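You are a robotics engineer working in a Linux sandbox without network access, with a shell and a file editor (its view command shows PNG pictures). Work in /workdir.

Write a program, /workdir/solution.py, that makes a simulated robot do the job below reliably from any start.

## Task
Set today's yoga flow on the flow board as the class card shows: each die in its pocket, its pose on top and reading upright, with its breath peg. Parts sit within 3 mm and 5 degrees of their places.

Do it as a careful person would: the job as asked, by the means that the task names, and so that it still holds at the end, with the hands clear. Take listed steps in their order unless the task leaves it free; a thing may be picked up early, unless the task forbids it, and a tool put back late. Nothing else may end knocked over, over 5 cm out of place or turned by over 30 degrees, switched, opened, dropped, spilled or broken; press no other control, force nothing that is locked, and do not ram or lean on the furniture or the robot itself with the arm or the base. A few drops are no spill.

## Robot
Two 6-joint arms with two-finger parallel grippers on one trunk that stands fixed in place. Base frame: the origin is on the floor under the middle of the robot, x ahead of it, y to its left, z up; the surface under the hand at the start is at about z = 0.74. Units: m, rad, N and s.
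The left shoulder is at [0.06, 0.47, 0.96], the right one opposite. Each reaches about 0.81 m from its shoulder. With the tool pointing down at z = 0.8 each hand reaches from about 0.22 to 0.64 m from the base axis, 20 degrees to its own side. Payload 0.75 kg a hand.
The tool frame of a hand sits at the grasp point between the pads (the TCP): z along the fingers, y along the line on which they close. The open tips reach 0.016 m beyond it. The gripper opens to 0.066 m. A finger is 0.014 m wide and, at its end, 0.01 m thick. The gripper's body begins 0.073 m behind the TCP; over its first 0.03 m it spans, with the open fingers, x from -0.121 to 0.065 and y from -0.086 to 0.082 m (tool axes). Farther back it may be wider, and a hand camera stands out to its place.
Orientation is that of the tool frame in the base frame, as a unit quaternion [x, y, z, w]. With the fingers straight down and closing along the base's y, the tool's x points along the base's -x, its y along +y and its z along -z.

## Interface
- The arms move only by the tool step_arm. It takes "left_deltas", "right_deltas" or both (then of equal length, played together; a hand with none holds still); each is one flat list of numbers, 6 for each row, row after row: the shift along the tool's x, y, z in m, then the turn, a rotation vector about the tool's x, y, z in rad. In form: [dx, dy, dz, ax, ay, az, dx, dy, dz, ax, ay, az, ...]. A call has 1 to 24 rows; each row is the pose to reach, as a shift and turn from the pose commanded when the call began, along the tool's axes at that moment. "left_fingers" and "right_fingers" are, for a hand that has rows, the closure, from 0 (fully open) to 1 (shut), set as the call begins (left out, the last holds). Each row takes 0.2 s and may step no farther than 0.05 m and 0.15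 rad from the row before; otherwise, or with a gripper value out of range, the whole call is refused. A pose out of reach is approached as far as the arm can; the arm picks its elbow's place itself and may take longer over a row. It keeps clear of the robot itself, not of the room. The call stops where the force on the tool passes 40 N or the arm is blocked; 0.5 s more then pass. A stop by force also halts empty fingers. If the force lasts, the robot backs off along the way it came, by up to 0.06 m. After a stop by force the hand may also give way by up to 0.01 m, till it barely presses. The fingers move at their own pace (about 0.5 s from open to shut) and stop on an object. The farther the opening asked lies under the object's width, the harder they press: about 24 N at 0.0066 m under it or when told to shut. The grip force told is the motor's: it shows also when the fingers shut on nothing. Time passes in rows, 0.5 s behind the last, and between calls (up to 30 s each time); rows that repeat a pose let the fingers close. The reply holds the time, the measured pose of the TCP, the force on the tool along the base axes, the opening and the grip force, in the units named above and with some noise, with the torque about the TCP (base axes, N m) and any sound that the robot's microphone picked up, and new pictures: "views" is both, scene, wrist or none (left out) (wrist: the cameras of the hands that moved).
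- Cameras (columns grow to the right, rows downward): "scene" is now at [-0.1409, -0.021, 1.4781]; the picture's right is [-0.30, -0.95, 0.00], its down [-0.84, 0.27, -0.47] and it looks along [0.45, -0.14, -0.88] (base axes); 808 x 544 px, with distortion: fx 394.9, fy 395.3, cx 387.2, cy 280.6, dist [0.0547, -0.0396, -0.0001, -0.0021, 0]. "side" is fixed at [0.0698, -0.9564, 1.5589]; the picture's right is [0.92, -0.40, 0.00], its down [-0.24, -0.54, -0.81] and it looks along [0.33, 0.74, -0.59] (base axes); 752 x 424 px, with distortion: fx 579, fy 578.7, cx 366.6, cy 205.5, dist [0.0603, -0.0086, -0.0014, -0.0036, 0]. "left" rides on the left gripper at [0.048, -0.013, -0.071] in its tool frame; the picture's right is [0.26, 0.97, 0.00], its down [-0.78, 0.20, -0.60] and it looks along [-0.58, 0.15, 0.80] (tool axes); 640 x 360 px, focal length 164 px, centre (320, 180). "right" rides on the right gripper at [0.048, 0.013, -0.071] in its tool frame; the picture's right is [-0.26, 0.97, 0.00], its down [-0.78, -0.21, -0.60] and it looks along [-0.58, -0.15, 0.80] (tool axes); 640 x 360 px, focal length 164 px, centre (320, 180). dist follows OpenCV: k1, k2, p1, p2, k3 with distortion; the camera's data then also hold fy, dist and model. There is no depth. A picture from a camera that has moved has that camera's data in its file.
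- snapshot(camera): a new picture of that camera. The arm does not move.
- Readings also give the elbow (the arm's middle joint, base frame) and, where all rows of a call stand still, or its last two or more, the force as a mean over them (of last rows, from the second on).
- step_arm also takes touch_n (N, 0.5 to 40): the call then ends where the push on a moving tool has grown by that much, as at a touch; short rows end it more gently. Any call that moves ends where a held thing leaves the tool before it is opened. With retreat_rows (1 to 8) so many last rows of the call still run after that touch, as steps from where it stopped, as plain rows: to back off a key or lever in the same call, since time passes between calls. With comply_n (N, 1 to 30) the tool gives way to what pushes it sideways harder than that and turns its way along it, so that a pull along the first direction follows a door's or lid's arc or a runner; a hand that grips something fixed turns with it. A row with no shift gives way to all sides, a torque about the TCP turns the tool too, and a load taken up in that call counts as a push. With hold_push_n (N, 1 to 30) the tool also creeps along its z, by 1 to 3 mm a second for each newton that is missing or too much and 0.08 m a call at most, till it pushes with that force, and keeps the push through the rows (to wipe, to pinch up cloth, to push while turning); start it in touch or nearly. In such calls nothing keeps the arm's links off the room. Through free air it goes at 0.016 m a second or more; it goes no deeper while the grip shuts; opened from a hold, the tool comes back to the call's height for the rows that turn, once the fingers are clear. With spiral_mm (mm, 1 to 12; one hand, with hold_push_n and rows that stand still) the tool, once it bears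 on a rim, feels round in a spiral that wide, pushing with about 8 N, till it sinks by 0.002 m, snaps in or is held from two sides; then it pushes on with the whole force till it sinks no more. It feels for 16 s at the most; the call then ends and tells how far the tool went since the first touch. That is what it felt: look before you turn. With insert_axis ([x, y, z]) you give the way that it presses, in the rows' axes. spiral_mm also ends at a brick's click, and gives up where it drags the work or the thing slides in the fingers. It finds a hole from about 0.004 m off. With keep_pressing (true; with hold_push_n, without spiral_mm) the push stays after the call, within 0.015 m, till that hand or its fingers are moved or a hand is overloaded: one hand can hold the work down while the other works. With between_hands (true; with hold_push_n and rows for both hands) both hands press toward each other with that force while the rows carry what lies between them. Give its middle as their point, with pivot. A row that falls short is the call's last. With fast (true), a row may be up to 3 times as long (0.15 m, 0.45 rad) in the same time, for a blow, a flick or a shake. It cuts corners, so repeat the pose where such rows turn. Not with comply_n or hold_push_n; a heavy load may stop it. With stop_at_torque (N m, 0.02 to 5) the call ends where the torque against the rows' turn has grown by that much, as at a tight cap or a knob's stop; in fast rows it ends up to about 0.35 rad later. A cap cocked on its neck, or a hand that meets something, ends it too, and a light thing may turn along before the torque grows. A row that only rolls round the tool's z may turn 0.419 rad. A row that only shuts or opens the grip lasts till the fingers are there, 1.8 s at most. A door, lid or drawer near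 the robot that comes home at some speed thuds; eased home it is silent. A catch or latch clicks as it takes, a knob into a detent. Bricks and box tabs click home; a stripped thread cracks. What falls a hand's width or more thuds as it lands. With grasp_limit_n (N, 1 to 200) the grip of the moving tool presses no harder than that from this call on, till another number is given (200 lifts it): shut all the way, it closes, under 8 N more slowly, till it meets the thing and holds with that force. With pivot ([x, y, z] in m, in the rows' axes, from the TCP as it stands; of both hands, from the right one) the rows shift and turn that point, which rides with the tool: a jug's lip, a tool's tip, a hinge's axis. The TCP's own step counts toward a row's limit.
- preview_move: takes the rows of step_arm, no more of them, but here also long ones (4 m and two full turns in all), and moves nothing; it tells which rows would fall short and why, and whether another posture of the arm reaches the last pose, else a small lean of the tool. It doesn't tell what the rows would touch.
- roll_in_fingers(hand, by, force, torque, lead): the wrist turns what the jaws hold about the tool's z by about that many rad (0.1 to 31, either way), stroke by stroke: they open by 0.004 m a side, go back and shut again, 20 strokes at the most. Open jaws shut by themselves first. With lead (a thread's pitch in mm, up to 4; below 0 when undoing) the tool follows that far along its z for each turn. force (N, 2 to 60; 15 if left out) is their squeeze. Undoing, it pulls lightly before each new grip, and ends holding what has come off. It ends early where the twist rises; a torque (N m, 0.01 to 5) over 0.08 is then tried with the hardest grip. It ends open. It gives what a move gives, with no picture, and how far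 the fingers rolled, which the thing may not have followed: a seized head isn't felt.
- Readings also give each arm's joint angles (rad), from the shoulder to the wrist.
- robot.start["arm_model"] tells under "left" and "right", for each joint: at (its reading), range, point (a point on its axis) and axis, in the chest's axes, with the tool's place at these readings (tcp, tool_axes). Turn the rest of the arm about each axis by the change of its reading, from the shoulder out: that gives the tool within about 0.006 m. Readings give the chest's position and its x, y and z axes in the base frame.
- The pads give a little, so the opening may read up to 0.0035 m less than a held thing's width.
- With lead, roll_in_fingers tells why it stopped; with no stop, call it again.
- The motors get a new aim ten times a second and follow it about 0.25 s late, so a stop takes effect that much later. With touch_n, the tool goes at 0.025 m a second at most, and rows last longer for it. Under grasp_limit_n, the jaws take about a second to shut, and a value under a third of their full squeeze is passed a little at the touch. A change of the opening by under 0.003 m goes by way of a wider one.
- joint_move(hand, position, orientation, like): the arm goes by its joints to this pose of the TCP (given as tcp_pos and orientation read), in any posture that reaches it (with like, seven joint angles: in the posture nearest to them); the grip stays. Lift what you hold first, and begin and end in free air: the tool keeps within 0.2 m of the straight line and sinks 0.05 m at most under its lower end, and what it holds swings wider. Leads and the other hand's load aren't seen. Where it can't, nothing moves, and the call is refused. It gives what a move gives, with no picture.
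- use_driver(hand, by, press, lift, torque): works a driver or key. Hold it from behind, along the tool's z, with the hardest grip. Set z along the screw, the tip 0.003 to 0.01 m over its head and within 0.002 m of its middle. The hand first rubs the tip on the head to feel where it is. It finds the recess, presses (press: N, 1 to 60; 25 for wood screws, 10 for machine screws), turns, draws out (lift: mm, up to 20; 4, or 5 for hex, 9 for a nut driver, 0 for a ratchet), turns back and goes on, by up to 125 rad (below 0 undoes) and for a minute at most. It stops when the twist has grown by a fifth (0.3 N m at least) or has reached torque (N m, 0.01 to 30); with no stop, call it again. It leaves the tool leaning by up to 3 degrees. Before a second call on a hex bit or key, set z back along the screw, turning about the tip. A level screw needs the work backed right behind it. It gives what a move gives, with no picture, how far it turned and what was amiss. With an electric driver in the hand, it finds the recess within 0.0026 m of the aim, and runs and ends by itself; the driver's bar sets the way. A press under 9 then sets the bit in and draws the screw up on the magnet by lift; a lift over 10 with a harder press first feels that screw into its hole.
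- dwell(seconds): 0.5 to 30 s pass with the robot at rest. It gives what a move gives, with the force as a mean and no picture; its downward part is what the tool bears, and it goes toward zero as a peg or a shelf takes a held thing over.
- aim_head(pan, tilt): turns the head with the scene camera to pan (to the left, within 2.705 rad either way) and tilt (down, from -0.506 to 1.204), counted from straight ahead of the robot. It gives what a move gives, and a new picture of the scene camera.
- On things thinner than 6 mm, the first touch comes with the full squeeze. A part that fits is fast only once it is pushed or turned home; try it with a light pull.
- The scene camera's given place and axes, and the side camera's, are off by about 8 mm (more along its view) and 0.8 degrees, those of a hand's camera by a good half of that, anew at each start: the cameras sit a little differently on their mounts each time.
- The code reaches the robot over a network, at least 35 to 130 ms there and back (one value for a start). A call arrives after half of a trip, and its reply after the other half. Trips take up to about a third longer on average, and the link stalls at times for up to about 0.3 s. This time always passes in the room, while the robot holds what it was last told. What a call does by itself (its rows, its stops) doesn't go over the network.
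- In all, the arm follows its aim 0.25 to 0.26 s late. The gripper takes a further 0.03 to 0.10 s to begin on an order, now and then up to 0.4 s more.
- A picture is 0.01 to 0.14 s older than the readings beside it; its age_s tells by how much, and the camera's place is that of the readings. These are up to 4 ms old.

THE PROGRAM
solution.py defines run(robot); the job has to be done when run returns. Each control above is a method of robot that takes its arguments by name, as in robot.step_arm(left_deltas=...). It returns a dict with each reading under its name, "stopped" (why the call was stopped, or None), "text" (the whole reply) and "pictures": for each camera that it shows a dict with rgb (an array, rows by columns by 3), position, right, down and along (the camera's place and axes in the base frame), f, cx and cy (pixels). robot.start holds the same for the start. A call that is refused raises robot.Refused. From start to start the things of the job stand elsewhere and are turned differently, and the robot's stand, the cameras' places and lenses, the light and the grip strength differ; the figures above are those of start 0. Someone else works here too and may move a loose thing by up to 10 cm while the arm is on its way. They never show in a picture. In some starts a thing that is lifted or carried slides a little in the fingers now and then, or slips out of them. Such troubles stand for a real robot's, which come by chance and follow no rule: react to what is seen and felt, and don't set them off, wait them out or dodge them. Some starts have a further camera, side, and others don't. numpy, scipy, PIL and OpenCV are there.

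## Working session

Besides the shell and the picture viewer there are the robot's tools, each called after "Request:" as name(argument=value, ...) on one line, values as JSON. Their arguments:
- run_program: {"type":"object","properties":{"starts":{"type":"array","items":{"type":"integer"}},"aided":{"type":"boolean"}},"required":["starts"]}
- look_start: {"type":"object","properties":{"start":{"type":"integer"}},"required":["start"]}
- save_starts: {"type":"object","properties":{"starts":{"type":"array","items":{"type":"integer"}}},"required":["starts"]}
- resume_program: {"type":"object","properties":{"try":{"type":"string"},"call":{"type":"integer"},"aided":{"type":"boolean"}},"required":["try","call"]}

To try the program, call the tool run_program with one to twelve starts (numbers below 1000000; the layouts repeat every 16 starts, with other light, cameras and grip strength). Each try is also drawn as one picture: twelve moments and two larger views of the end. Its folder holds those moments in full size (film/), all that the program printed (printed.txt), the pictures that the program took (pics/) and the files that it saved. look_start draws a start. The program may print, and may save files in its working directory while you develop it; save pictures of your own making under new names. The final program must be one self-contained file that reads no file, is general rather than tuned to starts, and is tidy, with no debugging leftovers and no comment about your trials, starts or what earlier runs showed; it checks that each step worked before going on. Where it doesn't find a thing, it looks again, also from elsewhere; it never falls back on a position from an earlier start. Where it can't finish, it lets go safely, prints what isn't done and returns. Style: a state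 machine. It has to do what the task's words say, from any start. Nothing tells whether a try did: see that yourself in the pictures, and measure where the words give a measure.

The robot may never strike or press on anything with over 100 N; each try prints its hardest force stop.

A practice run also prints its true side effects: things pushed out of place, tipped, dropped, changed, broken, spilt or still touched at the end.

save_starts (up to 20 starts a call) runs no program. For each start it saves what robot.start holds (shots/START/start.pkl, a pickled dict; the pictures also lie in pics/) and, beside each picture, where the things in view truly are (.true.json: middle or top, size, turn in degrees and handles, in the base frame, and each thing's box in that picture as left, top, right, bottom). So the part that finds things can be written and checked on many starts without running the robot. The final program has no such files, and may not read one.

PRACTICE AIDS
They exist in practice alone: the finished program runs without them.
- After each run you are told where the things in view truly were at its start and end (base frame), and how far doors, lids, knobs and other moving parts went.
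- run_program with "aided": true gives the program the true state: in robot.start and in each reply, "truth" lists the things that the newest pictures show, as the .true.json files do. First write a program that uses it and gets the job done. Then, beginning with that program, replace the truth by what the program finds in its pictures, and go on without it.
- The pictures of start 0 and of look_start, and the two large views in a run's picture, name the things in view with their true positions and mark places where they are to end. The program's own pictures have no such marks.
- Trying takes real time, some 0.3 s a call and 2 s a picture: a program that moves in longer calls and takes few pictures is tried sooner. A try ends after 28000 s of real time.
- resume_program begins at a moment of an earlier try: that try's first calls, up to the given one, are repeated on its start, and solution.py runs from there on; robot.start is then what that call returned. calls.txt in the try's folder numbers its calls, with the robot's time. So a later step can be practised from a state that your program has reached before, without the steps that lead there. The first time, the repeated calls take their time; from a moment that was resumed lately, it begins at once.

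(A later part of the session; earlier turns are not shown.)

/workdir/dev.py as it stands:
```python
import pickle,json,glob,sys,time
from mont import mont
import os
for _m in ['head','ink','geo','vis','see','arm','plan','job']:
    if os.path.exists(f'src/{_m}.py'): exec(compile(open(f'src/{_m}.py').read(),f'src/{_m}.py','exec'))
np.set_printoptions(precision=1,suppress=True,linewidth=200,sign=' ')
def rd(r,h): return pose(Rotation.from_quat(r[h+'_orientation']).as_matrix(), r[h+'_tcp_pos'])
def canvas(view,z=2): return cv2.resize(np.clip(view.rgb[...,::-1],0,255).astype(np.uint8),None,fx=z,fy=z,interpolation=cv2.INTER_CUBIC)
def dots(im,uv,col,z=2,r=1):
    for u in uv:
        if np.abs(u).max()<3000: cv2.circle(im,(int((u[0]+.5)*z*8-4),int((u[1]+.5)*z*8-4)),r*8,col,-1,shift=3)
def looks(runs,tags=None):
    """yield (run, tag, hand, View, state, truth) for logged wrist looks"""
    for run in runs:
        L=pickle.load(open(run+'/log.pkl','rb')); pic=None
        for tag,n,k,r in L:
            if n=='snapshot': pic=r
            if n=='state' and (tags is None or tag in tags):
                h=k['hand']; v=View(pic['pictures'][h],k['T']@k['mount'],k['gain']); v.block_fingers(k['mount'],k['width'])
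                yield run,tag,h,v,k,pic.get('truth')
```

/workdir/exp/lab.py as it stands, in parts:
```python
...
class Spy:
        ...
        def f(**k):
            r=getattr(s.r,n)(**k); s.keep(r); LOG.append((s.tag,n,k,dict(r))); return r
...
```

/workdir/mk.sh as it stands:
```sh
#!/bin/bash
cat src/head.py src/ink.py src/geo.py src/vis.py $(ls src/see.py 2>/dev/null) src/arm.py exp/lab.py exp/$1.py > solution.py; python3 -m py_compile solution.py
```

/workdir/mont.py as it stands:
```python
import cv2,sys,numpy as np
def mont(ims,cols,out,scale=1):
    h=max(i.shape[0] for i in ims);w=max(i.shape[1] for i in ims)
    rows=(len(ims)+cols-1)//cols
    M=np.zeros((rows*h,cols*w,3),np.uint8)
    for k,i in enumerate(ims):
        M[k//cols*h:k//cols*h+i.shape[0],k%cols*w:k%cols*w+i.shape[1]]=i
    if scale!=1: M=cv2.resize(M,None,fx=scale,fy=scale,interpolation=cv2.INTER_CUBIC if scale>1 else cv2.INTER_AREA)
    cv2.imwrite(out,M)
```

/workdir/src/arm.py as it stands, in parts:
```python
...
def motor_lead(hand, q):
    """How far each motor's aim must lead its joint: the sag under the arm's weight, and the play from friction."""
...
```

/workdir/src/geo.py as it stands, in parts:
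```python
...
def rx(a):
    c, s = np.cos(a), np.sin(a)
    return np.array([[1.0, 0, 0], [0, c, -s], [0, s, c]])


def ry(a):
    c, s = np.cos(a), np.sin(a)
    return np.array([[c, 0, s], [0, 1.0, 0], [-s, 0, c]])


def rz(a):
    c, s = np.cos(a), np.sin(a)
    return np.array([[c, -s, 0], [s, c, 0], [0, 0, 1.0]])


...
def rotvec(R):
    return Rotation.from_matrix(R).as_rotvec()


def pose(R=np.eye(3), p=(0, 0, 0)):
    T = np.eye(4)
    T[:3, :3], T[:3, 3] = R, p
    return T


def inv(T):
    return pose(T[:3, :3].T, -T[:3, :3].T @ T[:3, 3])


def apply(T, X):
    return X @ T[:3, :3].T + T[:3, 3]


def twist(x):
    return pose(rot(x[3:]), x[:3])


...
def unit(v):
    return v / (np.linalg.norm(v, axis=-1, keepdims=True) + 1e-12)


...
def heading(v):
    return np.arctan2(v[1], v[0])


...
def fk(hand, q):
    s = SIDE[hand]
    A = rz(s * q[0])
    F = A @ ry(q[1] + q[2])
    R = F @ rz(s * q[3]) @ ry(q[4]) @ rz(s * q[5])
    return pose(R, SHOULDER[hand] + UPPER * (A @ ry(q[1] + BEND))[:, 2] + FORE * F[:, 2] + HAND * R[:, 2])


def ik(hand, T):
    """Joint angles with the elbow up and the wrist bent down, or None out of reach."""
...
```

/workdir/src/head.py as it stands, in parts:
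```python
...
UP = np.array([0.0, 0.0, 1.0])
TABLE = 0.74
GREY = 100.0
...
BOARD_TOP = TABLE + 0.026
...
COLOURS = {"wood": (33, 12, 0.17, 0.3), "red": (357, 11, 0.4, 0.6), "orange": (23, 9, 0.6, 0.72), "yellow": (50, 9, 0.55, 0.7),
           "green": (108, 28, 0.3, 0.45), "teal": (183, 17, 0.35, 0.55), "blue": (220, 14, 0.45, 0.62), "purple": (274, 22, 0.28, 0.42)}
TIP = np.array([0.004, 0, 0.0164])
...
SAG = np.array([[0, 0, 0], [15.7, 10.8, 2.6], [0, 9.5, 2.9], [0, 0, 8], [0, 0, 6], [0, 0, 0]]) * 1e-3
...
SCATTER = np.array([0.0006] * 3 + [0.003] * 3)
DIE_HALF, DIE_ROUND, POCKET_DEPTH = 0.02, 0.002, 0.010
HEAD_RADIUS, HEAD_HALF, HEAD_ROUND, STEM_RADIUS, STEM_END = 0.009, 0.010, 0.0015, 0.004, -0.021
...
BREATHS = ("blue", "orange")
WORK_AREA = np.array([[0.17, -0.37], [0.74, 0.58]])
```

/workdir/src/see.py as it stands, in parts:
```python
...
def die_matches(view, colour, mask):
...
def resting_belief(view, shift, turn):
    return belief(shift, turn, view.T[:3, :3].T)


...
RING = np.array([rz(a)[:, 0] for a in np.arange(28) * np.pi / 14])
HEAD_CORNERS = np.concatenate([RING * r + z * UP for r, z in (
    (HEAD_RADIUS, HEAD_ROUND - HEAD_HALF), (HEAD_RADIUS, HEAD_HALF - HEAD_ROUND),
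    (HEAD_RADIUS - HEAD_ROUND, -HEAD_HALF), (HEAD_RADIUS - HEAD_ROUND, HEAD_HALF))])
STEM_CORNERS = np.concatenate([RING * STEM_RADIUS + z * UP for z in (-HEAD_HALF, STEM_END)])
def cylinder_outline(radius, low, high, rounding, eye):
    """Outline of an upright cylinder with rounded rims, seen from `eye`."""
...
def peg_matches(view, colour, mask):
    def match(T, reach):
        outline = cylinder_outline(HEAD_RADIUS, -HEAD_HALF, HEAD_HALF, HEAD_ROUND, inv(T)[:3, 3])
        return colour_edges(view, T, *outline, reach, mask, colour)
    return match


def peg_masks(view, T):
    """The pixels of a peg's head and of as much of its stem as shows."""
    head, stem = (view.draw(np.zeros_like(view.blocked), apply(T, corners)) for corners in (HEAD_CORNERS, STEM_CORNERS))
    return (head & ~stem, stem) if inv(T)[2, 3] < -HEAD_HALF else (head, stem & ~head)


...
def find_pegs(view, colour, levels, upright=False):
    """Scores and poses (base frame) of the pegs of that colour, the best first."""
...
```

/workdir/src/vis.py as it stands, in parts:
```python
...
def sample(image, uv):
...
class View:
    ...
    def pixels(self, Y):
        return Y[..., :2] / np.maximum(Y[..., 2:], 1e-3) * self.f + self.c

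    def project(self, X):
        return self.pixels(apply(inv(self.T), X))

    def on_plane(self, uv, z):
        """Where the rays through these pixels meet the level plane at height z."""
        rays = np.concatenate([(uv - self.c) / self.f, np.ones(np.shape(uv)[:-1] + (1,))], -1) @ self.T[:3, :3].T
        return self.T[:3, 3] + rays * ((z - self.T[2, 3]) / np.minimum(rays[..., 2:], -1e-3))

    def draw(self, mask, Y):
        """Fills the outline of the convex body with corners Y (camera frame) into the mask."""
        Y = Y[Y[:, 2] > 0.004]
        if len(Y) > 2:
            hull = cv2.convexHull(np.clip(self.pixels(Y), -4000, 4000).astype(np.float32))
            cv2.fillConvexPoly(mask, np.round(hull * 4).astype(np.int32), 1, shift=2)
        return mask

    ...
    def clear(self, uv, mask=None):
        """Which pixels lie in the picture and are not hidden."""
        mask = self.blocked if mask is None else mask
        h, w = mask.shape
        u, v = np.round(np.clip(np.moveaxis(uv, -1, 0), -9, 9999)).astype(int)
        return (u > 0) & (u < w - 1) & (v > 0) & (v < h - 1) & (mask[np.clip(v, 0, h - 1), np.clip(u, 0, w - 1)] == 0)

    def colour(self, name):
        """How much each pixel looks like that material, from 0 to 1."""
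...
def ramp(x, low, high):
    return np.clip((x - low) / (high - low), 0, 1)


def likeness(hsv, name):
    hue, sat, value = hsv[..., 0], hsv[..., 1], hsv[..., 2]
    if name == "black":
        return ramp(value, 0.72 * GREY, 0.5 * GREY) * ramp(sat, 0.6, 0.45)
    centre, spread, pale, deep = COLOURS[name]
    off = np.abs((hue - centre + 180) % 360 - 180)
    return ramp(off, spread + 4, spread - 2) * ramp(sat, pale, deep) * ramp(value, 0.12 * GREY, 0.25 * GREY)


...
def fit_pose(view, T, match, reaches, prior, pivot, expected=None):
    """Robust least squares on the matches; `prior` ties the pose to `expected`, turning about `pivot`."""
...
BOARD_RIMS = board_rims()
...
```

Request:
run_program(starts=[0], aided=true)

```text
start 0: the program ran to its end; ended at 55 s after 61 calls; force stops 0; side effects: none; picture: runs/009_start0/film.png
truly, at the start (base frame, m): flow board middle [0.526, 0.035, 0.753], turned -88.0 degrees; green pose die middle [0.322, -0.107, 0.76], turned -56.0 degrees; purple pose die middle [0.3, -0.007, 0.76], turned 141.0 degrees; red pose die middle [0.372, 0.05, 0.76], turned -172.0 degrees; yellow pose die middle [0.315, 0.203, 0.76], turned 59.0 degrees; teal pose die middle [0.396, 0.185, 0.76], turned -21.0 degrees; black pose die middle [0.406, -0.091, 0.76], turned -14.0 degrees; blue breath peg middle [0.282, 0.084, 0.755], turned 177.0 degrees; orange breath peg middle [0.496, -0.279, 0.755], turned 26.0 degrees; orange breath peg middle [0.425, 0.133, 0.755], turned -14.0 degrees; blue breath peg middle [0.592, -0.233, 0.755], turned 12.0 degrees; blue breath peg middle [0.42, -0.028, 0.755], turned -143.0 degrees; orange breath peg middle [0.298, -0.295, 0.755], turned 177.0 degrees; peg holder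 middle [0.345, -0.2, 0.75], turned -90.0 degrees
truly, at the end (base frame, m): flow board middle [0.526, 0.035, 0.753], turned -88.0 degrees; green pose die middle [0.322, -0.107, 0.76], turned -56.0 degrees; purple pose die middle [0.538, 0.138, 0.774], turned -178.0 degrees; red pose die middle [0.372, 0.05, 0.76], turned -172.0 degrees; yellow pose die middle [0.315, 0.203, 0.76], turned 59.0 degrees; teal pose die middle [0.396, 0.185, 0.76], turned -21.0 degrees; black pose die middle [0.406, -0.091, 0.76], turned -14.0 degrees; blue breath peg middle [0.282, 0.084, 0.755], turned 177.0 degrees; orange breath peg middle [0.496, -0.279, 0.755], turned 26.0 degrees; orange breath peg middle [0.425, 0.133, 0.755], turned -14.0 degrees; blue breath peg middle [0.592, -0.233, 0.755], turned 12.0 degrees; blue breath peg middle [0.42, -0.028, 0.755], turned -143.0 degrees; orange breath peg middle [0.298, -0.295, 0.755], turned 177.0 degrees; white petal middle [0.38, 0.439, 0.784], turned -90.0 degrees; white petal middle [0.38, 0.495, 0.784], turned -90.0 degrees; white petal middle [0.38, 0.551, 0.784], turned -90.0 degrees
   board [-4.1 -1.   2.2] [-3.7 -0.1  4.6] 0.87 289
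   board [ 1.2 -1.5  0.5] [-0.  -0.1  0.5] 0.90 180
   board [ 1.2  0.9 -0.5] [ 0.1 -0.3  0.1] 0.81 258
   board [-0.2 -0.1 -0.1] [ 0.1 -0.1  0. ] 0.90 186
   die 0.95 [300.   -6.8 760.6] tilt 0.2
   open   [-0.5  0.8 -0.6] [ 0.2  0.1 -0.5] 0.87 118
   closed [ 2.5  0.3  7.3] [-0.  -0.2  0.3] 0.80 90 0.0394
   lifted [ 2.7  0.2  7.3] [-0.   0.1  0.3] 0.87 99 0.0394
[0, 0, 0] hover [-0.   1.3  5.8] [-0.1  0.2 -0.3] 0.78 89 0.83 106
     down [ 0.7  0.9 -9.6] [ 0.6 -0.1 -0.3] 0.66 75 0.79 83 [-1.8, 0.4, 4.8] None H [ 2.6  0.3  7.3]
   truth flow [0.526, 0.035, 0.753] -88.0 0 [0.74, 0.766]
[0, 1.5, 0] hover [ 1.1 -0.1  4.7] [-0.6 -0.1 -0.2] 0.79 90 0.85 114
     down [ 0.9  0.8 -2.2] [ 0.3  0.1 -0.4] 0.78 89 0.82 94 [-9.4, 4.3, 14.7] None H [ 2.9  0.2  7.1]
   truth flow [0.526, 0.035, 0.753] -88.0 0 [0.74, 0.766]
[2.5, 0, 0] hover [ 1.9 -0.5  6.4] [ 0.1  0.  -0.2] 0.78 89 0.84 114
     down [ 1.   0.9 -2. ] [ 0.4  0.3 -0.5] 0.79 90 0.81 92 [-10.1, 6.1, 16.0] None H [ 3.   0.1  6.9]
   truth flow [0.526, 0.035, 0.753] -88.0 0 [0.74, 0.766]
[0, -3.5, 0] hover [-0.8 -3.5  5.2] [-0.2 -0.  -0. ] 0.80 91 0.83 104
     down [-0.2  0.  -9.4] [ 1.1  0.1  0.3] 0.64 73 0.81 85 [1.0, 0.3, 4.4] None H [ 2.7  0.3  7. ]
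   truth flow [0.526, 0.035, 0.753] -88.0 0 [0.74, 0.766]
[0, 0, 4] hover [-1.2 -1.9  4.1] [-0.8  0.2  3.5] 0.79 90 0.85 104
     down [ 0.4  0.5 -1.1] [-0.  -0.3  3.4] 0.79 90 0.80 92 [-9.5, 6.6, 15.4] None H [ 3.1  0.2  6.6]
   truth flow [0.525, 0.035, 0.753] -88.0 0 [0.74, 0.766]
[0, 0, 0] hover [ 0.1 -0.4  5.9] [-0.1  0.   0.2] 0.78 89 0.85 114
     down [ 0.1  0.4 -9.1] [ 0.6 -0.   0. ] 0.65 74 0.80 83 [-5.5, 2.3, 7.9] None H [ 3.   0.2  6.7]
   truth flow [0.525, 0.035, 0.753] -88.0 0 [0.74, 0.766]
   truth purple [0.538, 0.138, 0.774] -178.0 0 [0.754, 0.794]
```

```bash
cd /workdir; cat > t24.py <<'E'
from dev import *
ims=[]
for run,tag,h,v,k,truth in looks(['runs/009_start0'],['insert']):
    if 'H' not in k: continue
    im=canvas(v,2)
    T=inv(k['mount'])@k['H']; X,uv,n,w=die_matches(v,'purple',v.blocked)(T,2)
    dots(im,v.pixels(apply(T,X)),(0,255,0),2)
    X,away,hole=BOARD_RIMS; dots(im,v.pixels(apply(k['fit'],X)),(0,0,255),2)
    ims.append(im[:560,200:1080])
mont([ims[i] for i in (0,1,3,9)],2,'v/a.png',1)
E
python3 t24.py
```

```text
(no output)
```

View /workdir/v/a.png

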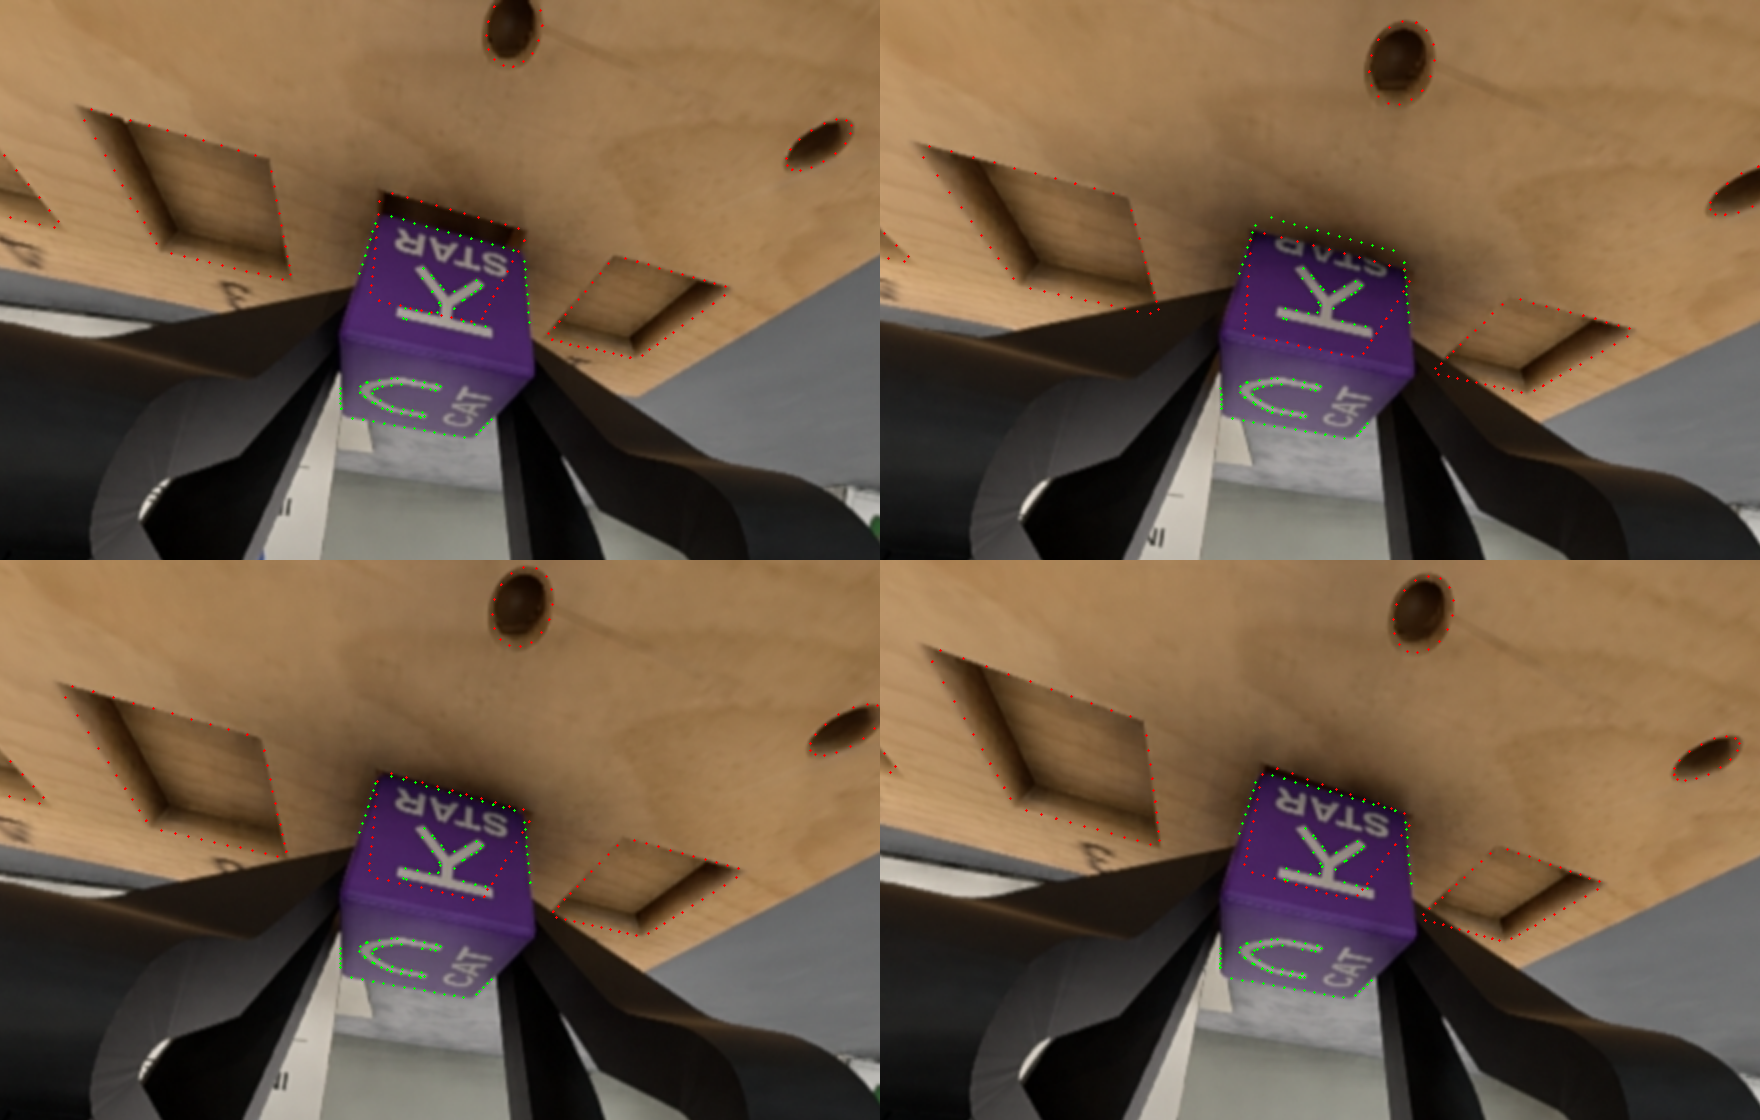

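```bash
cd /workdir
cat > t25.py <<'E'
from dev import *
def jac(h,q):
    T=fk(h,q); J=[]
    for e in np.eye(6):
        T2=fk(h,q+1e-6*e); J.append(np.r_[T2[:3,3]-T[:3,3],rotvec(T2[:3,:3]@T[:3,:3].T)]/1e-6)
    return np.array(J).T
rows=[]
for run in ['runs/009_start0']+sorted(glob.glob('runs/008_*')):
    L=pickle.load(open(run+'/log.pkl','rb')); C={}
    for tag,n,k,r in L:
        if n=='joint_move': h=k['hand']; C[h]=pose(Rotation.from_quat(k['orientation']).as_matrix(),k['position'])
        elif n=='step_arm':
            h='left' if 'left_deltas' in k else 'right'; C[h]=C[h]@twist(np.array(k[h+'_deltas'][-6:]))
        else: continue
        q=ik(h,rd(r,h)); aim=ik(h,C[h])
        if q is None or aim is None: continue
        tau=-jac(h,q).T@np.r_[r[h+'_force'],r[h+'_moment']]
        rows.append(np.r_[aim-q-motor_lead(h,q)[0],tau,motor_lead(h,q)[1]])
        if '009' in run and tag=='insert': print(rows[-1][:6]*1e3,rows[-1][6:12].round(2).tolist())
R=np.array(rows)
for j in range(6):
    a=np.polyfit(R[:,j],R[:,6+j],1); print(j,a.round(2).tolist(),np.corrcoef(R[:,j],R[:,6+j])[0,1].round(2), 'fric Nm',(a[0]*R[:,12+j].mean()).round(2))
E
python3 t25.py
```

```text
[ 5.9 13.1 -9.7  1.4  4.2  6.7] [-0.16, -0.35, -1.22, -0.17, -0.82, -0.01]
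[ 3.9 11.5  8.3  2.9 -5.   2.6] [0.61, 0.33, 0.23, 0.13, -0.02, -0.02]
[ 4.9 24.4  1.7 -4.5  1.5 13.1] [-0.47, 2.48, 0.96, -0.03, -0.05, 0.04]
[  4.1 -15.3  -7.2   2.5   2.5  -8.8] [0.06, -1.01, -0.47, -0.04, 0.0, -0.02]
[-7.3 11.9 -4.5  1.1 -0.1 -6.5] [0.11, -0.53, -1.18, -0.06, -0.71, -0.03]
[ -7.   37.3   2.1  -3.  -14.7   7. ] [-1.1, 6.71, 1.27, 0.05, -1.27, 0.1]
[ -5.2 -15.4  -9.8   1.7   3.3  -6.8] [0.26, -1.28, -0.58, 0.02, -0.0, 0.02]
[  5.  -14.4  -5.8  -2.4  -4.4   7.8] [0.41, -1.03, -0.52, 0.06, -0.02, 0.05]
[  5.3  38.8  -0.5   1.8 -12.4  11.4] [-0.49, 7.18, 1.14, 0.17, -1.56, 0.12]
[  6.3 -15.5  -2.8  -2.8  -1.4   7.3] [-0.04, -1.33, -0.28, -0.04, 0.23, 0.0]
[  6.2 -15.    3.1  -5.1   2.7   8.5] [-0.34, -0.19, 1.06, -0.03, 0.86, -0.02]
[  5.8  21.4   7.3   6.6   0.4   2.8] [0.38, 2.69, 1.63, 0.27, 0.35, 0.06]
[  6.6 -13.6  -9.9   1.1   7.1  -2.9] [-0.67, -1.56, -0.66, -0.28, 0.09, -0.04]
[  5.   18.5 -18.7   0.9   6.5   5.3] [0.2, -0.28, -1.05, -0.01, -0.7, 0.04]
[  3.1  35.5   9.3  -1.3 -20.5  10.3] [-0.1, 6.82, 0.97, 0.2, -1.63, 0.14]
[ -5.4 -12.7   3.7  -1.5  -0.5  -2.8] [-0.09, -0.53, 1.04, 0.05, 0.97, -0.02]
[ -5.8 -15.8   7.1  -1.   -4.6  -9.4] [-0.28, -0.22, 0.94, -0.02, 0.78, -0.0]
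[-2.9 25.2  2.4 -7.1 -3.1 13.8] [-0.8, 3.53, 0.56, -0.1, -0.67, 0.08]
[-3.  24.1  3.3 -0.8 -2.3  7.9] [-0.34, 4.05, 1.49, 0.03, -0.15, 0.05]
[ -1.4  -7.2 -20.    3.   12.1  -9.3] [-0.05, -0.34, -0.02, -0.05, 0.13, -0.04]
[-3.9 -4.1  7.2  3.5  3.6 -5.7] [-0.08, 0.01, 0.57, -0.08, 0.39, -0.05]
0 [14.5, 0.0] 0.2 fric Nm 0.06
1 [33.08, -0.08] 0.48 fric Nm 0.43
2 [59.49, 0.08] 0.73 fric Nm 0.33
3 [-1.86, -0.01] -0.06 fric Nm -0.0
4 [-9.25, -0.0] -0.09 fric Nm -0.01
5 [3.48, 0.0] 0.64 fric Nm 0.01
```

```bash
cd /workdir
cat > t26.py <<'E'
from dev import *
inarea=lambda p:((p[...,:2]>WORK_AREA[0])&(p[...,:2]<WORK_AREA[1])).all(-1)
LV=[(TABLE,inarea)]; prow=[]; bad=[]; good=[]; tt=0;n=0
for run,tag,h,v,k,truth in looks(sorted(glob.glob('runs/008_*')),['close']):
    for col in BREATHS:
        t0=time.time(); P=find_pegs(v,col,LV); tt+=time.time()-t0; n+=1; T=[t for t in truth if t['name'].startswith(col+' breath')]
        for t in T:
            c=np.array(t['centre']); Y=apply(inv(v.T),c); d=np.linalg.norm(Y)
            if d>.2 or Y[2]<.03 or v.clear(v.pixels(apply(inv(v.T),c+HEAD_CORNERS+[0,0,.006]))).mean()<.9: continue
            m=[(np.linalg.norm(apply(W,UP*-.0055)[:2]-c[:2])*1e3,s,W) for s,W in P]; m=min(m,key=lambda x:x[0]) if m else (99,0,np.eye(4))
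            ti=np.degrees(np.arccos(m[2][2,2])); prow.append((d,m[1],m[0],abs(ti-t['tilt'])))
            isbad=m[0]>4.5 or abs(ti-t['tilt'])>10
            if isbad or t['tilt']>45: print('peg',run[-2:],col,'d %.2f s %.2f err %.1f tilt %d/%d'%(d,m[1],m[0],ti,t['tilt']),np.degrees(heading(m[2][:3,2])).round(),t['yaw'],'BAD'*int(isbad))
            if isbad or t['tilt']>45: bad.append((v,c,m[2],col))
        for s,W in P:
            if min([np.linalg.norm(W[:2,3]-t['centre'][:2]) for t in T]+[1])>.02 and np.linalg.norm(W[:3,3]-v.T[:3,3])<.25: print('false peg',run[-2:],col,round(s,2),W[:3,3]*1e3); bad.append((v,W[:3,3],W,col))
p=np.array(prow); print(len(p),np.percentile(p[:,1],[2,10,50])*100,np.percentile(p[:,2],[50,90]),tt/n)
ims=[]
for v,c,W,col in bad[:32]:
    im=canvas(v,3); u=v.project(c)*3; T=inv(v.T)@W
    dots(im,v.pixels(apply(T,cylinder_outline(HEAD_RADIUS,-HEAD_HALF,HEAD_HALF,HEAD_ROUND,inv(T)[:3,3])[0])),(0,255,0),3)
    ims.append(cv2.getRectSubPix(im,(190,190),tuple(map(float,u))))
    ims.append(cv2.getRectSubPix(cv2.cvtColor(cv2.resize((v.colour(col)*255).astype(np.uint8),None,fx=3,fy=3),cv2.COLOR_GRAY2BGR),(190,190),tuple(map(float,u))))
if ims: mont(ims,10,'v/a.png',1)
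E
python3 t26.py
```

```text
peg 16 orange d 0.19 s 0.78 err 11.3 tilt 89/0 141.0 -14.0 BAD
false peg 16 orange 0.6 [ 173.3   69.9  749.1]
false peg 16 orange 0.53 [ 181.7   42.6  749. ]
peg 16 blue d 0.20 s 0.82 err 15.4 tilt 89/0 113.0 -143.0 BAD
false peg 16 orange 0.54 [ 213.5  138.9  748.9]
peg 16 orange d 0.20 s 0.80 err 12.2 tilt 89/0 108.0 -14.0 BAD
false peg 17 orange 0.7 [ 385.  -139.   749.9]
peg 17 orange d 0.15 s 0.55 err 5.2 tilt 179/0 32.0 39.0 BAD
peg 17 orange d 0.19 s 0.83 err 15.3 tilt 89/0 -144.0 -110.0 BAD
peg 17 orange d 0.18 s 0.82 err 15.3 tilt 89/0 -64.0 -110.0 BAD
peg 17 blue d 0.19 s 0.84 err 17.3 tilt 89/0 31.0 -102.0 BAD
peg 17 orange d 0.17 s 0.67 err 8.3 tilt 179/0 120.0 -110.0 BAD
peg 19 orange d 0.19 s 0.75 err 18.5 tilt 90/0 16.0 -118.0 BAD
false peg 19 orange 0.62 [ 271.1  111.   749. ]
peg 19 blue d 0.19 s 0.82 err 16.6 tilt 90/0 -29.0 -165.0 BAD
false peg 19 orange 0.62 [ 277.7   99.1  761.1]
false peg 19 orange 0.6 [ 256.2  135.6  761.1]
false peg 19 orange 0.56 [ 242.3  173.4  748.9]
false peg 19 orange 0.48 [503.2 -86.  748.9]
peg 19 blue d 0.16 s 0.63 err 46.2 tilt 0/0 138.0 -165.0 BAD
peg 19 blue d 0.19 s 0.69 err 21.8 tilt 90/0 94.0 -165.0 BAD
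peg 19 orange d 0.17 s 0.77 err 16.5 tilt 90/0 54.0 -118.0 BAD
peg 19 blue d 0.18 s 0.78 err 16.0 tilt 89/0 85.0 -114.0 BAD
peg 19 blue d 0.19 s 0.70 err 17.2 tilt 90/0 60.0 -165.0 BAD
peg 19 orange d 0.17 s 0.53 err 124.8 tilt 0/0 -105.0 -164.0 BAD
false peg 19 orange 0.53 [ 191.2  177.3  761. ]
peg 20 orange d 0.16 s 0.80 err 15.7 tilt 89/0 -154.0 -7.0 BAD
peg 20 orange d 0.16 s 0.79 err 13.5 tilt 89/0 -150.0 -7.0 BAD
peg 20 orange d 0.16 s 0.79 err 14.1 tilt 89/0 136.0 -7.0 BAD
peg 20 orange d 0.20 s 0.75 err 16.1 tilt 89/0 42.0 76.0 BAD
peg 20 blue d 0.19 s 0.77 err 23.5 tilt 90/0 159.0 -72.0 BAD
peg 22 blue d 0.17 s 0.59 err 61.6 tilt 0/0 76.0 -168.0 BAD
false peg 22 orange 0.46 [ 473.   121.1  749. ]
peg 22 blue d 0.18 s 0.47 err 4.6 tilt 179/0 9.0 151.0 BAD
peg 22 blue d 0.18 s 0.73 err 16.1 tilt 90/0 -160.0 151.0 BAD
peg 22 blue d 0.16 s 0.71 err 58.4 tilt 0/0 -170.0 -168.0 BAD
peg 23 orange d 0.18 s 0.88 err 2.4 tilt 89/90 -90.0 -180.0 
peg 23 orange d 0.19 s 0.80 err 21.3 tilt 90/0 -60.0 -131.0 BAD
false peg 23 orange 0.46 [ 372.4 -136.3  749. ]
peg 23 orange d 0.16 s 0.75 err 4.7 tilt 0/90 132.0 -180.0 BAD
false peg 23 orange 0.75 [ 233.5 -130.2  749. ]
peg 23 orange d 0.16 s 0.73 err 2.8 tilt 89/90 -89.0 -180.0 
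peg 23 blue d 0.16 s 0.80 err 11.8 tilt 89/0 -40.0 58.0 BAD
peg 23 blue d 0.15 s 0.67 err 15.0 tilt 90/0 -83.0 -165.0 BAD
peg 23 orange d 0.17 s 0.89 err 1.2 tilt 90/90 -89.0 -180.0 
peg 23 orange d 0.17 s 0.63 err 6.0 tilt 0/90 -50.0 -180.0 BAD
peg 23 blue d 0.18 s 0.81 err 14.6 tilt 90/0 -50.0 58.0 BAD
peg 23 blue d 0.17 s 0.84 err 13.7 tilt 89/0 -65.0 -165.0 BAD
peg 23 orange d 0.18 s 0.89 err 1.4 tilt 89/90 -90.0 -180.0 
false peg 23 orange 0.47 [ 374.6 -138.3  750. ]
peg 23 blue d 0.17 s 0.78 err 23.1 tilt 90/0 -157.0 -7.0 BAD
peg 23 orange d 0.14 s 0.86 err 1.9 tilt 90/90 -89.0 -180.0 
peg 25 orange d 0.20 s 0.57 err 8.1 tilt 179/0 -44.0 134.0 BAD
false peg 25 orange 0.74 [372.1  -4.6 749.1]
false peg 25 orange 0.47 [348.8 -15.1 749. ]
false peg 25 orange 0.76 [349.7  -4.6 748.9]
false peg 25 orange 0.49 [368.9 -13.  750. ]
false peg 25 blue 0.5 [ 297.6 -121.1  748.9]
false peg 25 orange 0.5 [356.7  -9.9 749. ]
peg 25 orange d 0.17 s 0.81 err 14.6 tilt 89/0 58.0 -29.0 BAD
false peg 25 orange 0.54 [354.3 -10.  748.9]
peg 30 orange d 0.20 s 0.81 err 14.5 tilt 90/0 -154.0 -97.0 BAD
peg 30 orange d 0.19 s 0.88 err 15.3 tilt 89/0 151.0 -97.0 BAD
false peg 30 orange 0.48 [ 334.6 -163.5  749. ]
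89 [ 52.4  63.4  78.3] [  2.7  17.6] 0.5050021290779114
```

View /workdir/v/a.png

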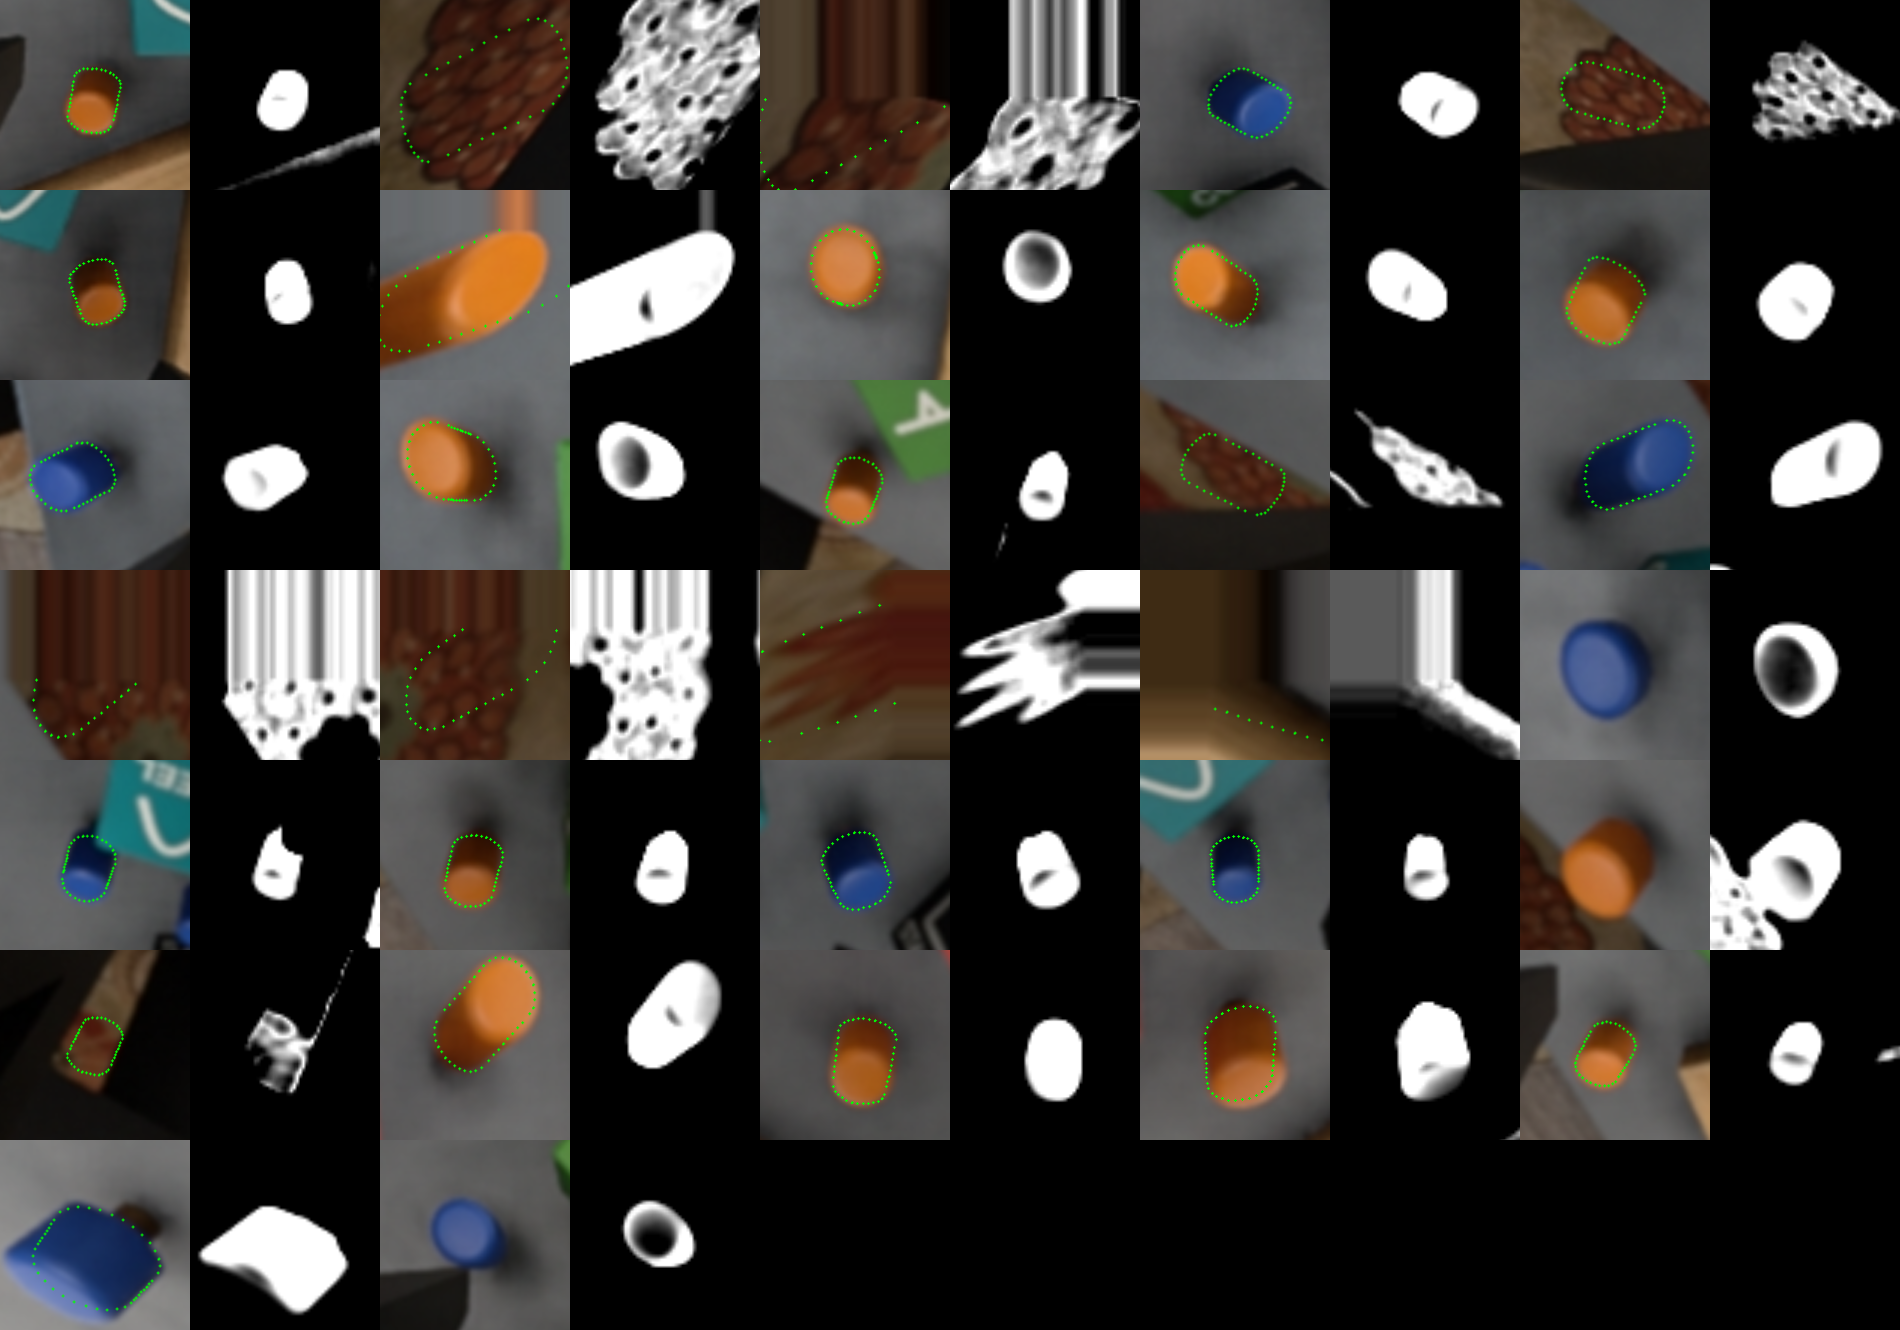

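```bash
cd /workdir; python3 - <<'E'
s=open('src/see.py').read()
i=s.index('def peg_masks'); 
s=s[:i]+'''def head_surface():
    """Points on a peg's head, with their normals and the area that each stands for."""
    side = [(n * HEAD_RADIUS + z * UP, n, [1.0] * 3) for n in RING for z in np.linspace(-0.007, 0.007, 5)]
    ends = [(n * r + s * HEAD_HALF * UP, s * UP, [r / 0.008] * 3) for n in RING for r in (0.003, 0.005, 0.007) for s in (-1, 1)]
    X, n, area = np.moveaxis(np.array(side + ends), 1, 0)
    return X, n, area[:, 0]


HEAD_SURFACE = head_surface()


def peg_masks(view, T):
    """The pixels of a peg's head and of as much of its stem as shows."""
    head, stem = (view.draw(np.zeros_like(view.blocked), apply(T, corners)) for corners in (HEAD_CORNERS, STEM_CORNERS))
    return (head & ~stem, stem) if inv(T)[2, 3] < -HEAD_HALF else (head, stem & ~head)


def lit_from_above(view, T, mask):
    """Correlation of a head's brightness with how far its surface faces up."""
    X, n, area = HEAD_SURFACE
    uv = view.pixels(apply(T, X))
    weight = area * np.maximum((unit(inv(T)[:3, 3] - X) * n).sum(1), 0) * view.clear(uv, mask) + 1e-9
    level = np.log(sample(view.rgb, uv).max(-1) + 10)
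    spread = np.cov(level, np.maximum(n @ (view.T @ T)[2, :3], 0), aweights=weight)
    return spread[0, 1] / np.sqrt((spread[0, 0] + 0.002) * (spread[1, 1] + 0.002))


def peg_score(view, T, colour, own):
    """How well a peg at this pose covers its patch `own` and no more, with a little for its stem and its shading."""
    head, stem = peg_masks(view, T)
    left, top, w, h = cv2.boundingRect(head | stem)
    if w * h == 0:
        return 0.0
    shading = lit_from_above(view, T, view.blocked | stem)
    reach = 1 + int(0.003 * view.f[0] / T[2, 3])
    window = np.s_[max(0, top - reach):top + h + reach, max(0, left - reach):left + w + reach]
    head, stem, free, own = head[window], stem[window], view.blocked[window] == 0, own[window]
    near = (cv2.dilate(head, np.ones((2 * reach + 1,) * 2, np.uint8)) > 0) & free
    overlap = (own * head)[near].sum() / (np.maximum(own, head)[near].sum() + 0.15 * (head > free).sum() + 1)
    wood = (view.colour("wood")[window] - own)[(stem > 0) & free]
    return overlap * (1 + 0.2 * shading + 0.2 * (wood - 0.4).sum() / (len(wood) + 0.05 * head.sum() + 1))


def peg_attitudes(floor):
    """The ways a peg can rest, each with its handicap: on its stem, seated, on its head or on its side."""
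    yield np.eye(3), floor - STEM_END, 0.0
    if floor == BOARD_TOP:
        yield np.eye(3), floor + HEAD_HALF, 0.0
    yield rx(np.pi), floor + HEAD_HALF, 0.1
    for yaw in np.arange(6) * np.pi / 6:
        yield rz(yaw) @ ry(np.pi / 2), floor + HEAD_RADIUS, 0.04


def solid_patches(view, colour):
    """The pixels of that colour, with the gleams inside them filled in."""
    own = cv2.morphologyEx((view.colour(colour) > 0.45).astype(np.uint8), cv2.MORPH_CLOSE, np.ones((3, 3), np.uint8))
    outlines, _ = cv2.findContours(own, cv2.RETR_EXTERNAL, cv2.CHAIN_APPROX_SIMPLE)
    return cv2.drawContours(own, outlines, -1, 1, -1) & (view.blocked == 0)


def patch_middles(own):
    """Middles of the patches, each with its inner radius in pixels and the size of the whole patch."""
    _, labels, stats, _ = cv2.connectedComponentsWithStats(own)
    depth = cv2.GaussianBlur(cv2.distanceTransform(np.pad(own, 1), cv2.DIST_L2, 5)[1:-1, 1:-1], (0, 0), 1)
    for _ in range(40):
        _, radius, _, (u, v) = cv2.minMaxLoc(depth)
        if radius < 1.2:
            return
        area = stats[labels[v, u], cv2.CC_STAT_AREA]
        yield np.array([u, v], float), radius + 0.8, area
        cv2.circle(depth, (u, v), int(1.6 * radius + 3), 0, -1)
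        if area > 40 * (radius + 0.8) ** 2 or radius > 45:
            depth[labels == labels[v, u]] = 0


def on_table(view, p):
    """Whether bare table shows round this place, as it does not round a pattern on the floor."""
    uv = view.project(np.concatenate([RING * r for r in (0.022, 0.032)]) + p)
    return sample(view.colour("grey"), uv[view.clear(uv)]).sum() > 0.3 * view.clear(uv).sum()


def find_pegs(view, colour, levels, farthest):
    """Scores and poses (base frame) of the pegs of that colour, the best first."""
    own, pegs = solid_patches(view, colour), []
    for uv, radius, area in patch_middles(own):
        best = (0.0, None)
        for floor, allowed in levels:
            for R, height, handicap in peg_attitudes(floor):
                W = pose(R, view.on_plane(uv, height))
                T = inv(view.T) @ W
                size = HEAD_RADIUS * view.f[0] / T[2, 3]
                if not (0.4 < radius / size < 1.9 and area < 25 * size ** 2 and np.linalg.norm(T[:3, 3]) < farthest
                        and allowed(W[:3, 3]) and (floor > TABLE or on_table(view, W[:3, 3]))):
                    continue
                prior = resting_belief(view, (0.006, 0.006, 0.0012), (0.02, 0.02, 0.3))
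                reach = int(np.clip(0.4 * size, 2, 7))
                fit = fit_pose(view, T, peg_matches(view, colour, view.blocked), (reach, reach, 2), prior, T[:3, 3])
                for T in [fit.T, fit.T @ pose(rx(np.pi))] if abs(R[2, 2]) < 0.5 else [fit.T]:
                    W = view.T @ T
                    score = peg_score(view, T, colour, own) * (0.7 + 0.3 * fit.support) - handicap - 10 * abs(W[2, 3] - height)
                    if score > best[0]:
                        best = (score, W)
        if best[0] > 0.5:
            pegs.append(best)
    kept = []
    for score, W in sorted(pegs, key=lambda peg: -peg[0]):
        if all(np.linalg.norm(W[:2, 3] - other[:2, 3]) > 0.016 for _, other in kept):
            kept.append((score, W))
    return kept
'''
open('src/see.py','w').write(s)
s=open('src/vis.py').read()
s=s.replace('''    centre, spread, pale, deep = COLOURS[name]''','''    if name == "grey":
        return ramp(sat, 0.24, 0.14) * ramp(value, 0.25 * GREY, 0.45 * GREY)
    centre, spread, pale, deep = COLOURS[name]''')
open('src/vis.py','w').write(s)
s=open('src/head.py').read()
s=s.replace('"blue": (220, 14, 0.45, 0.62)','"blue": (222, 14, 0.3, 0.48)').replace('0.02, 0.002, 0.010','0.02, 0.002, 0.012')
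open('src/head.py','w').write(s)
E
sed -i 's/find_pegs(v,col,LV)/find_pegs(v,col,LV,.25)/' t26.py; python3 t26.py
```

```text
false peg 16 orange 0.62 [ 218.9  138.8  749. ]
peg 16 orange d 0.20 s 0.92 err 12.2 tilt 89/0 101.0 -14.0 BAD
peg 19 orange d 0.19 s 0.85 err 18.5 tilt 90/0 16.0 -118.0 BAD
false peg 19 orange 0.54 [ 271.1  111.   749. ]
peg 19 blue d 0.19 s 0.90 err 16.6 tilt 90/0 -29.0 -165.0 BAD
peg 19 blue d 0.19 s 0.80 err 21.4 tilt 90/0 93.0 -165.0 BAD
peg 19 blue d 0.19 s 0.89 err 17.8 tilt 89/0 61.0 -165.0 BAD
peg 19 orange d 0.17 s 0.00 err 99.0 tilt 0/0 0.0 -164.0 BAD
peg 20 orange d 0.16 s 0.82 err 14.1 tilt 89/0 136.0 -7.0 BAD
peg 23 orange d 0.18 s 1.01 err 2.4 tilt 89/90 -90.0 -180.0 
peg 23 orange d 0.16 s 0.78 err 2.8 tilt 89/90 -90.0 -180.0 
peg 23 orange d 0.16 s 0.91 err 1.8 tilt 89/90 -89.0 -180.0 
peg 23 orange d 0.17 s 0.59 err 9.6 tilt 89/90 -177.0 -180.0 BAD
peg 23 orange d 0.17 s 0.55 err 6.0 tilt 0/90 -50.0 -180.0 BAD
peg 23 orange d 0.18 s 0.88 err 1.4 tilt 89/90 -90.0 -180.0 
peg 23 orange d 0.14 s 1.04 err 1.9 tilt 90/90 -89.0 -180.0 
peg 25 orange d 0.20 s 0.99 err 55.9 tilt 0/0 -15.0 134.0 BAD
false peg 25 orange 0.52 [350.8  -4.2 749. ]
89 [ 57.7  84.7  99.8] [ 1.6  6.7] 0.2766862973570824
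```

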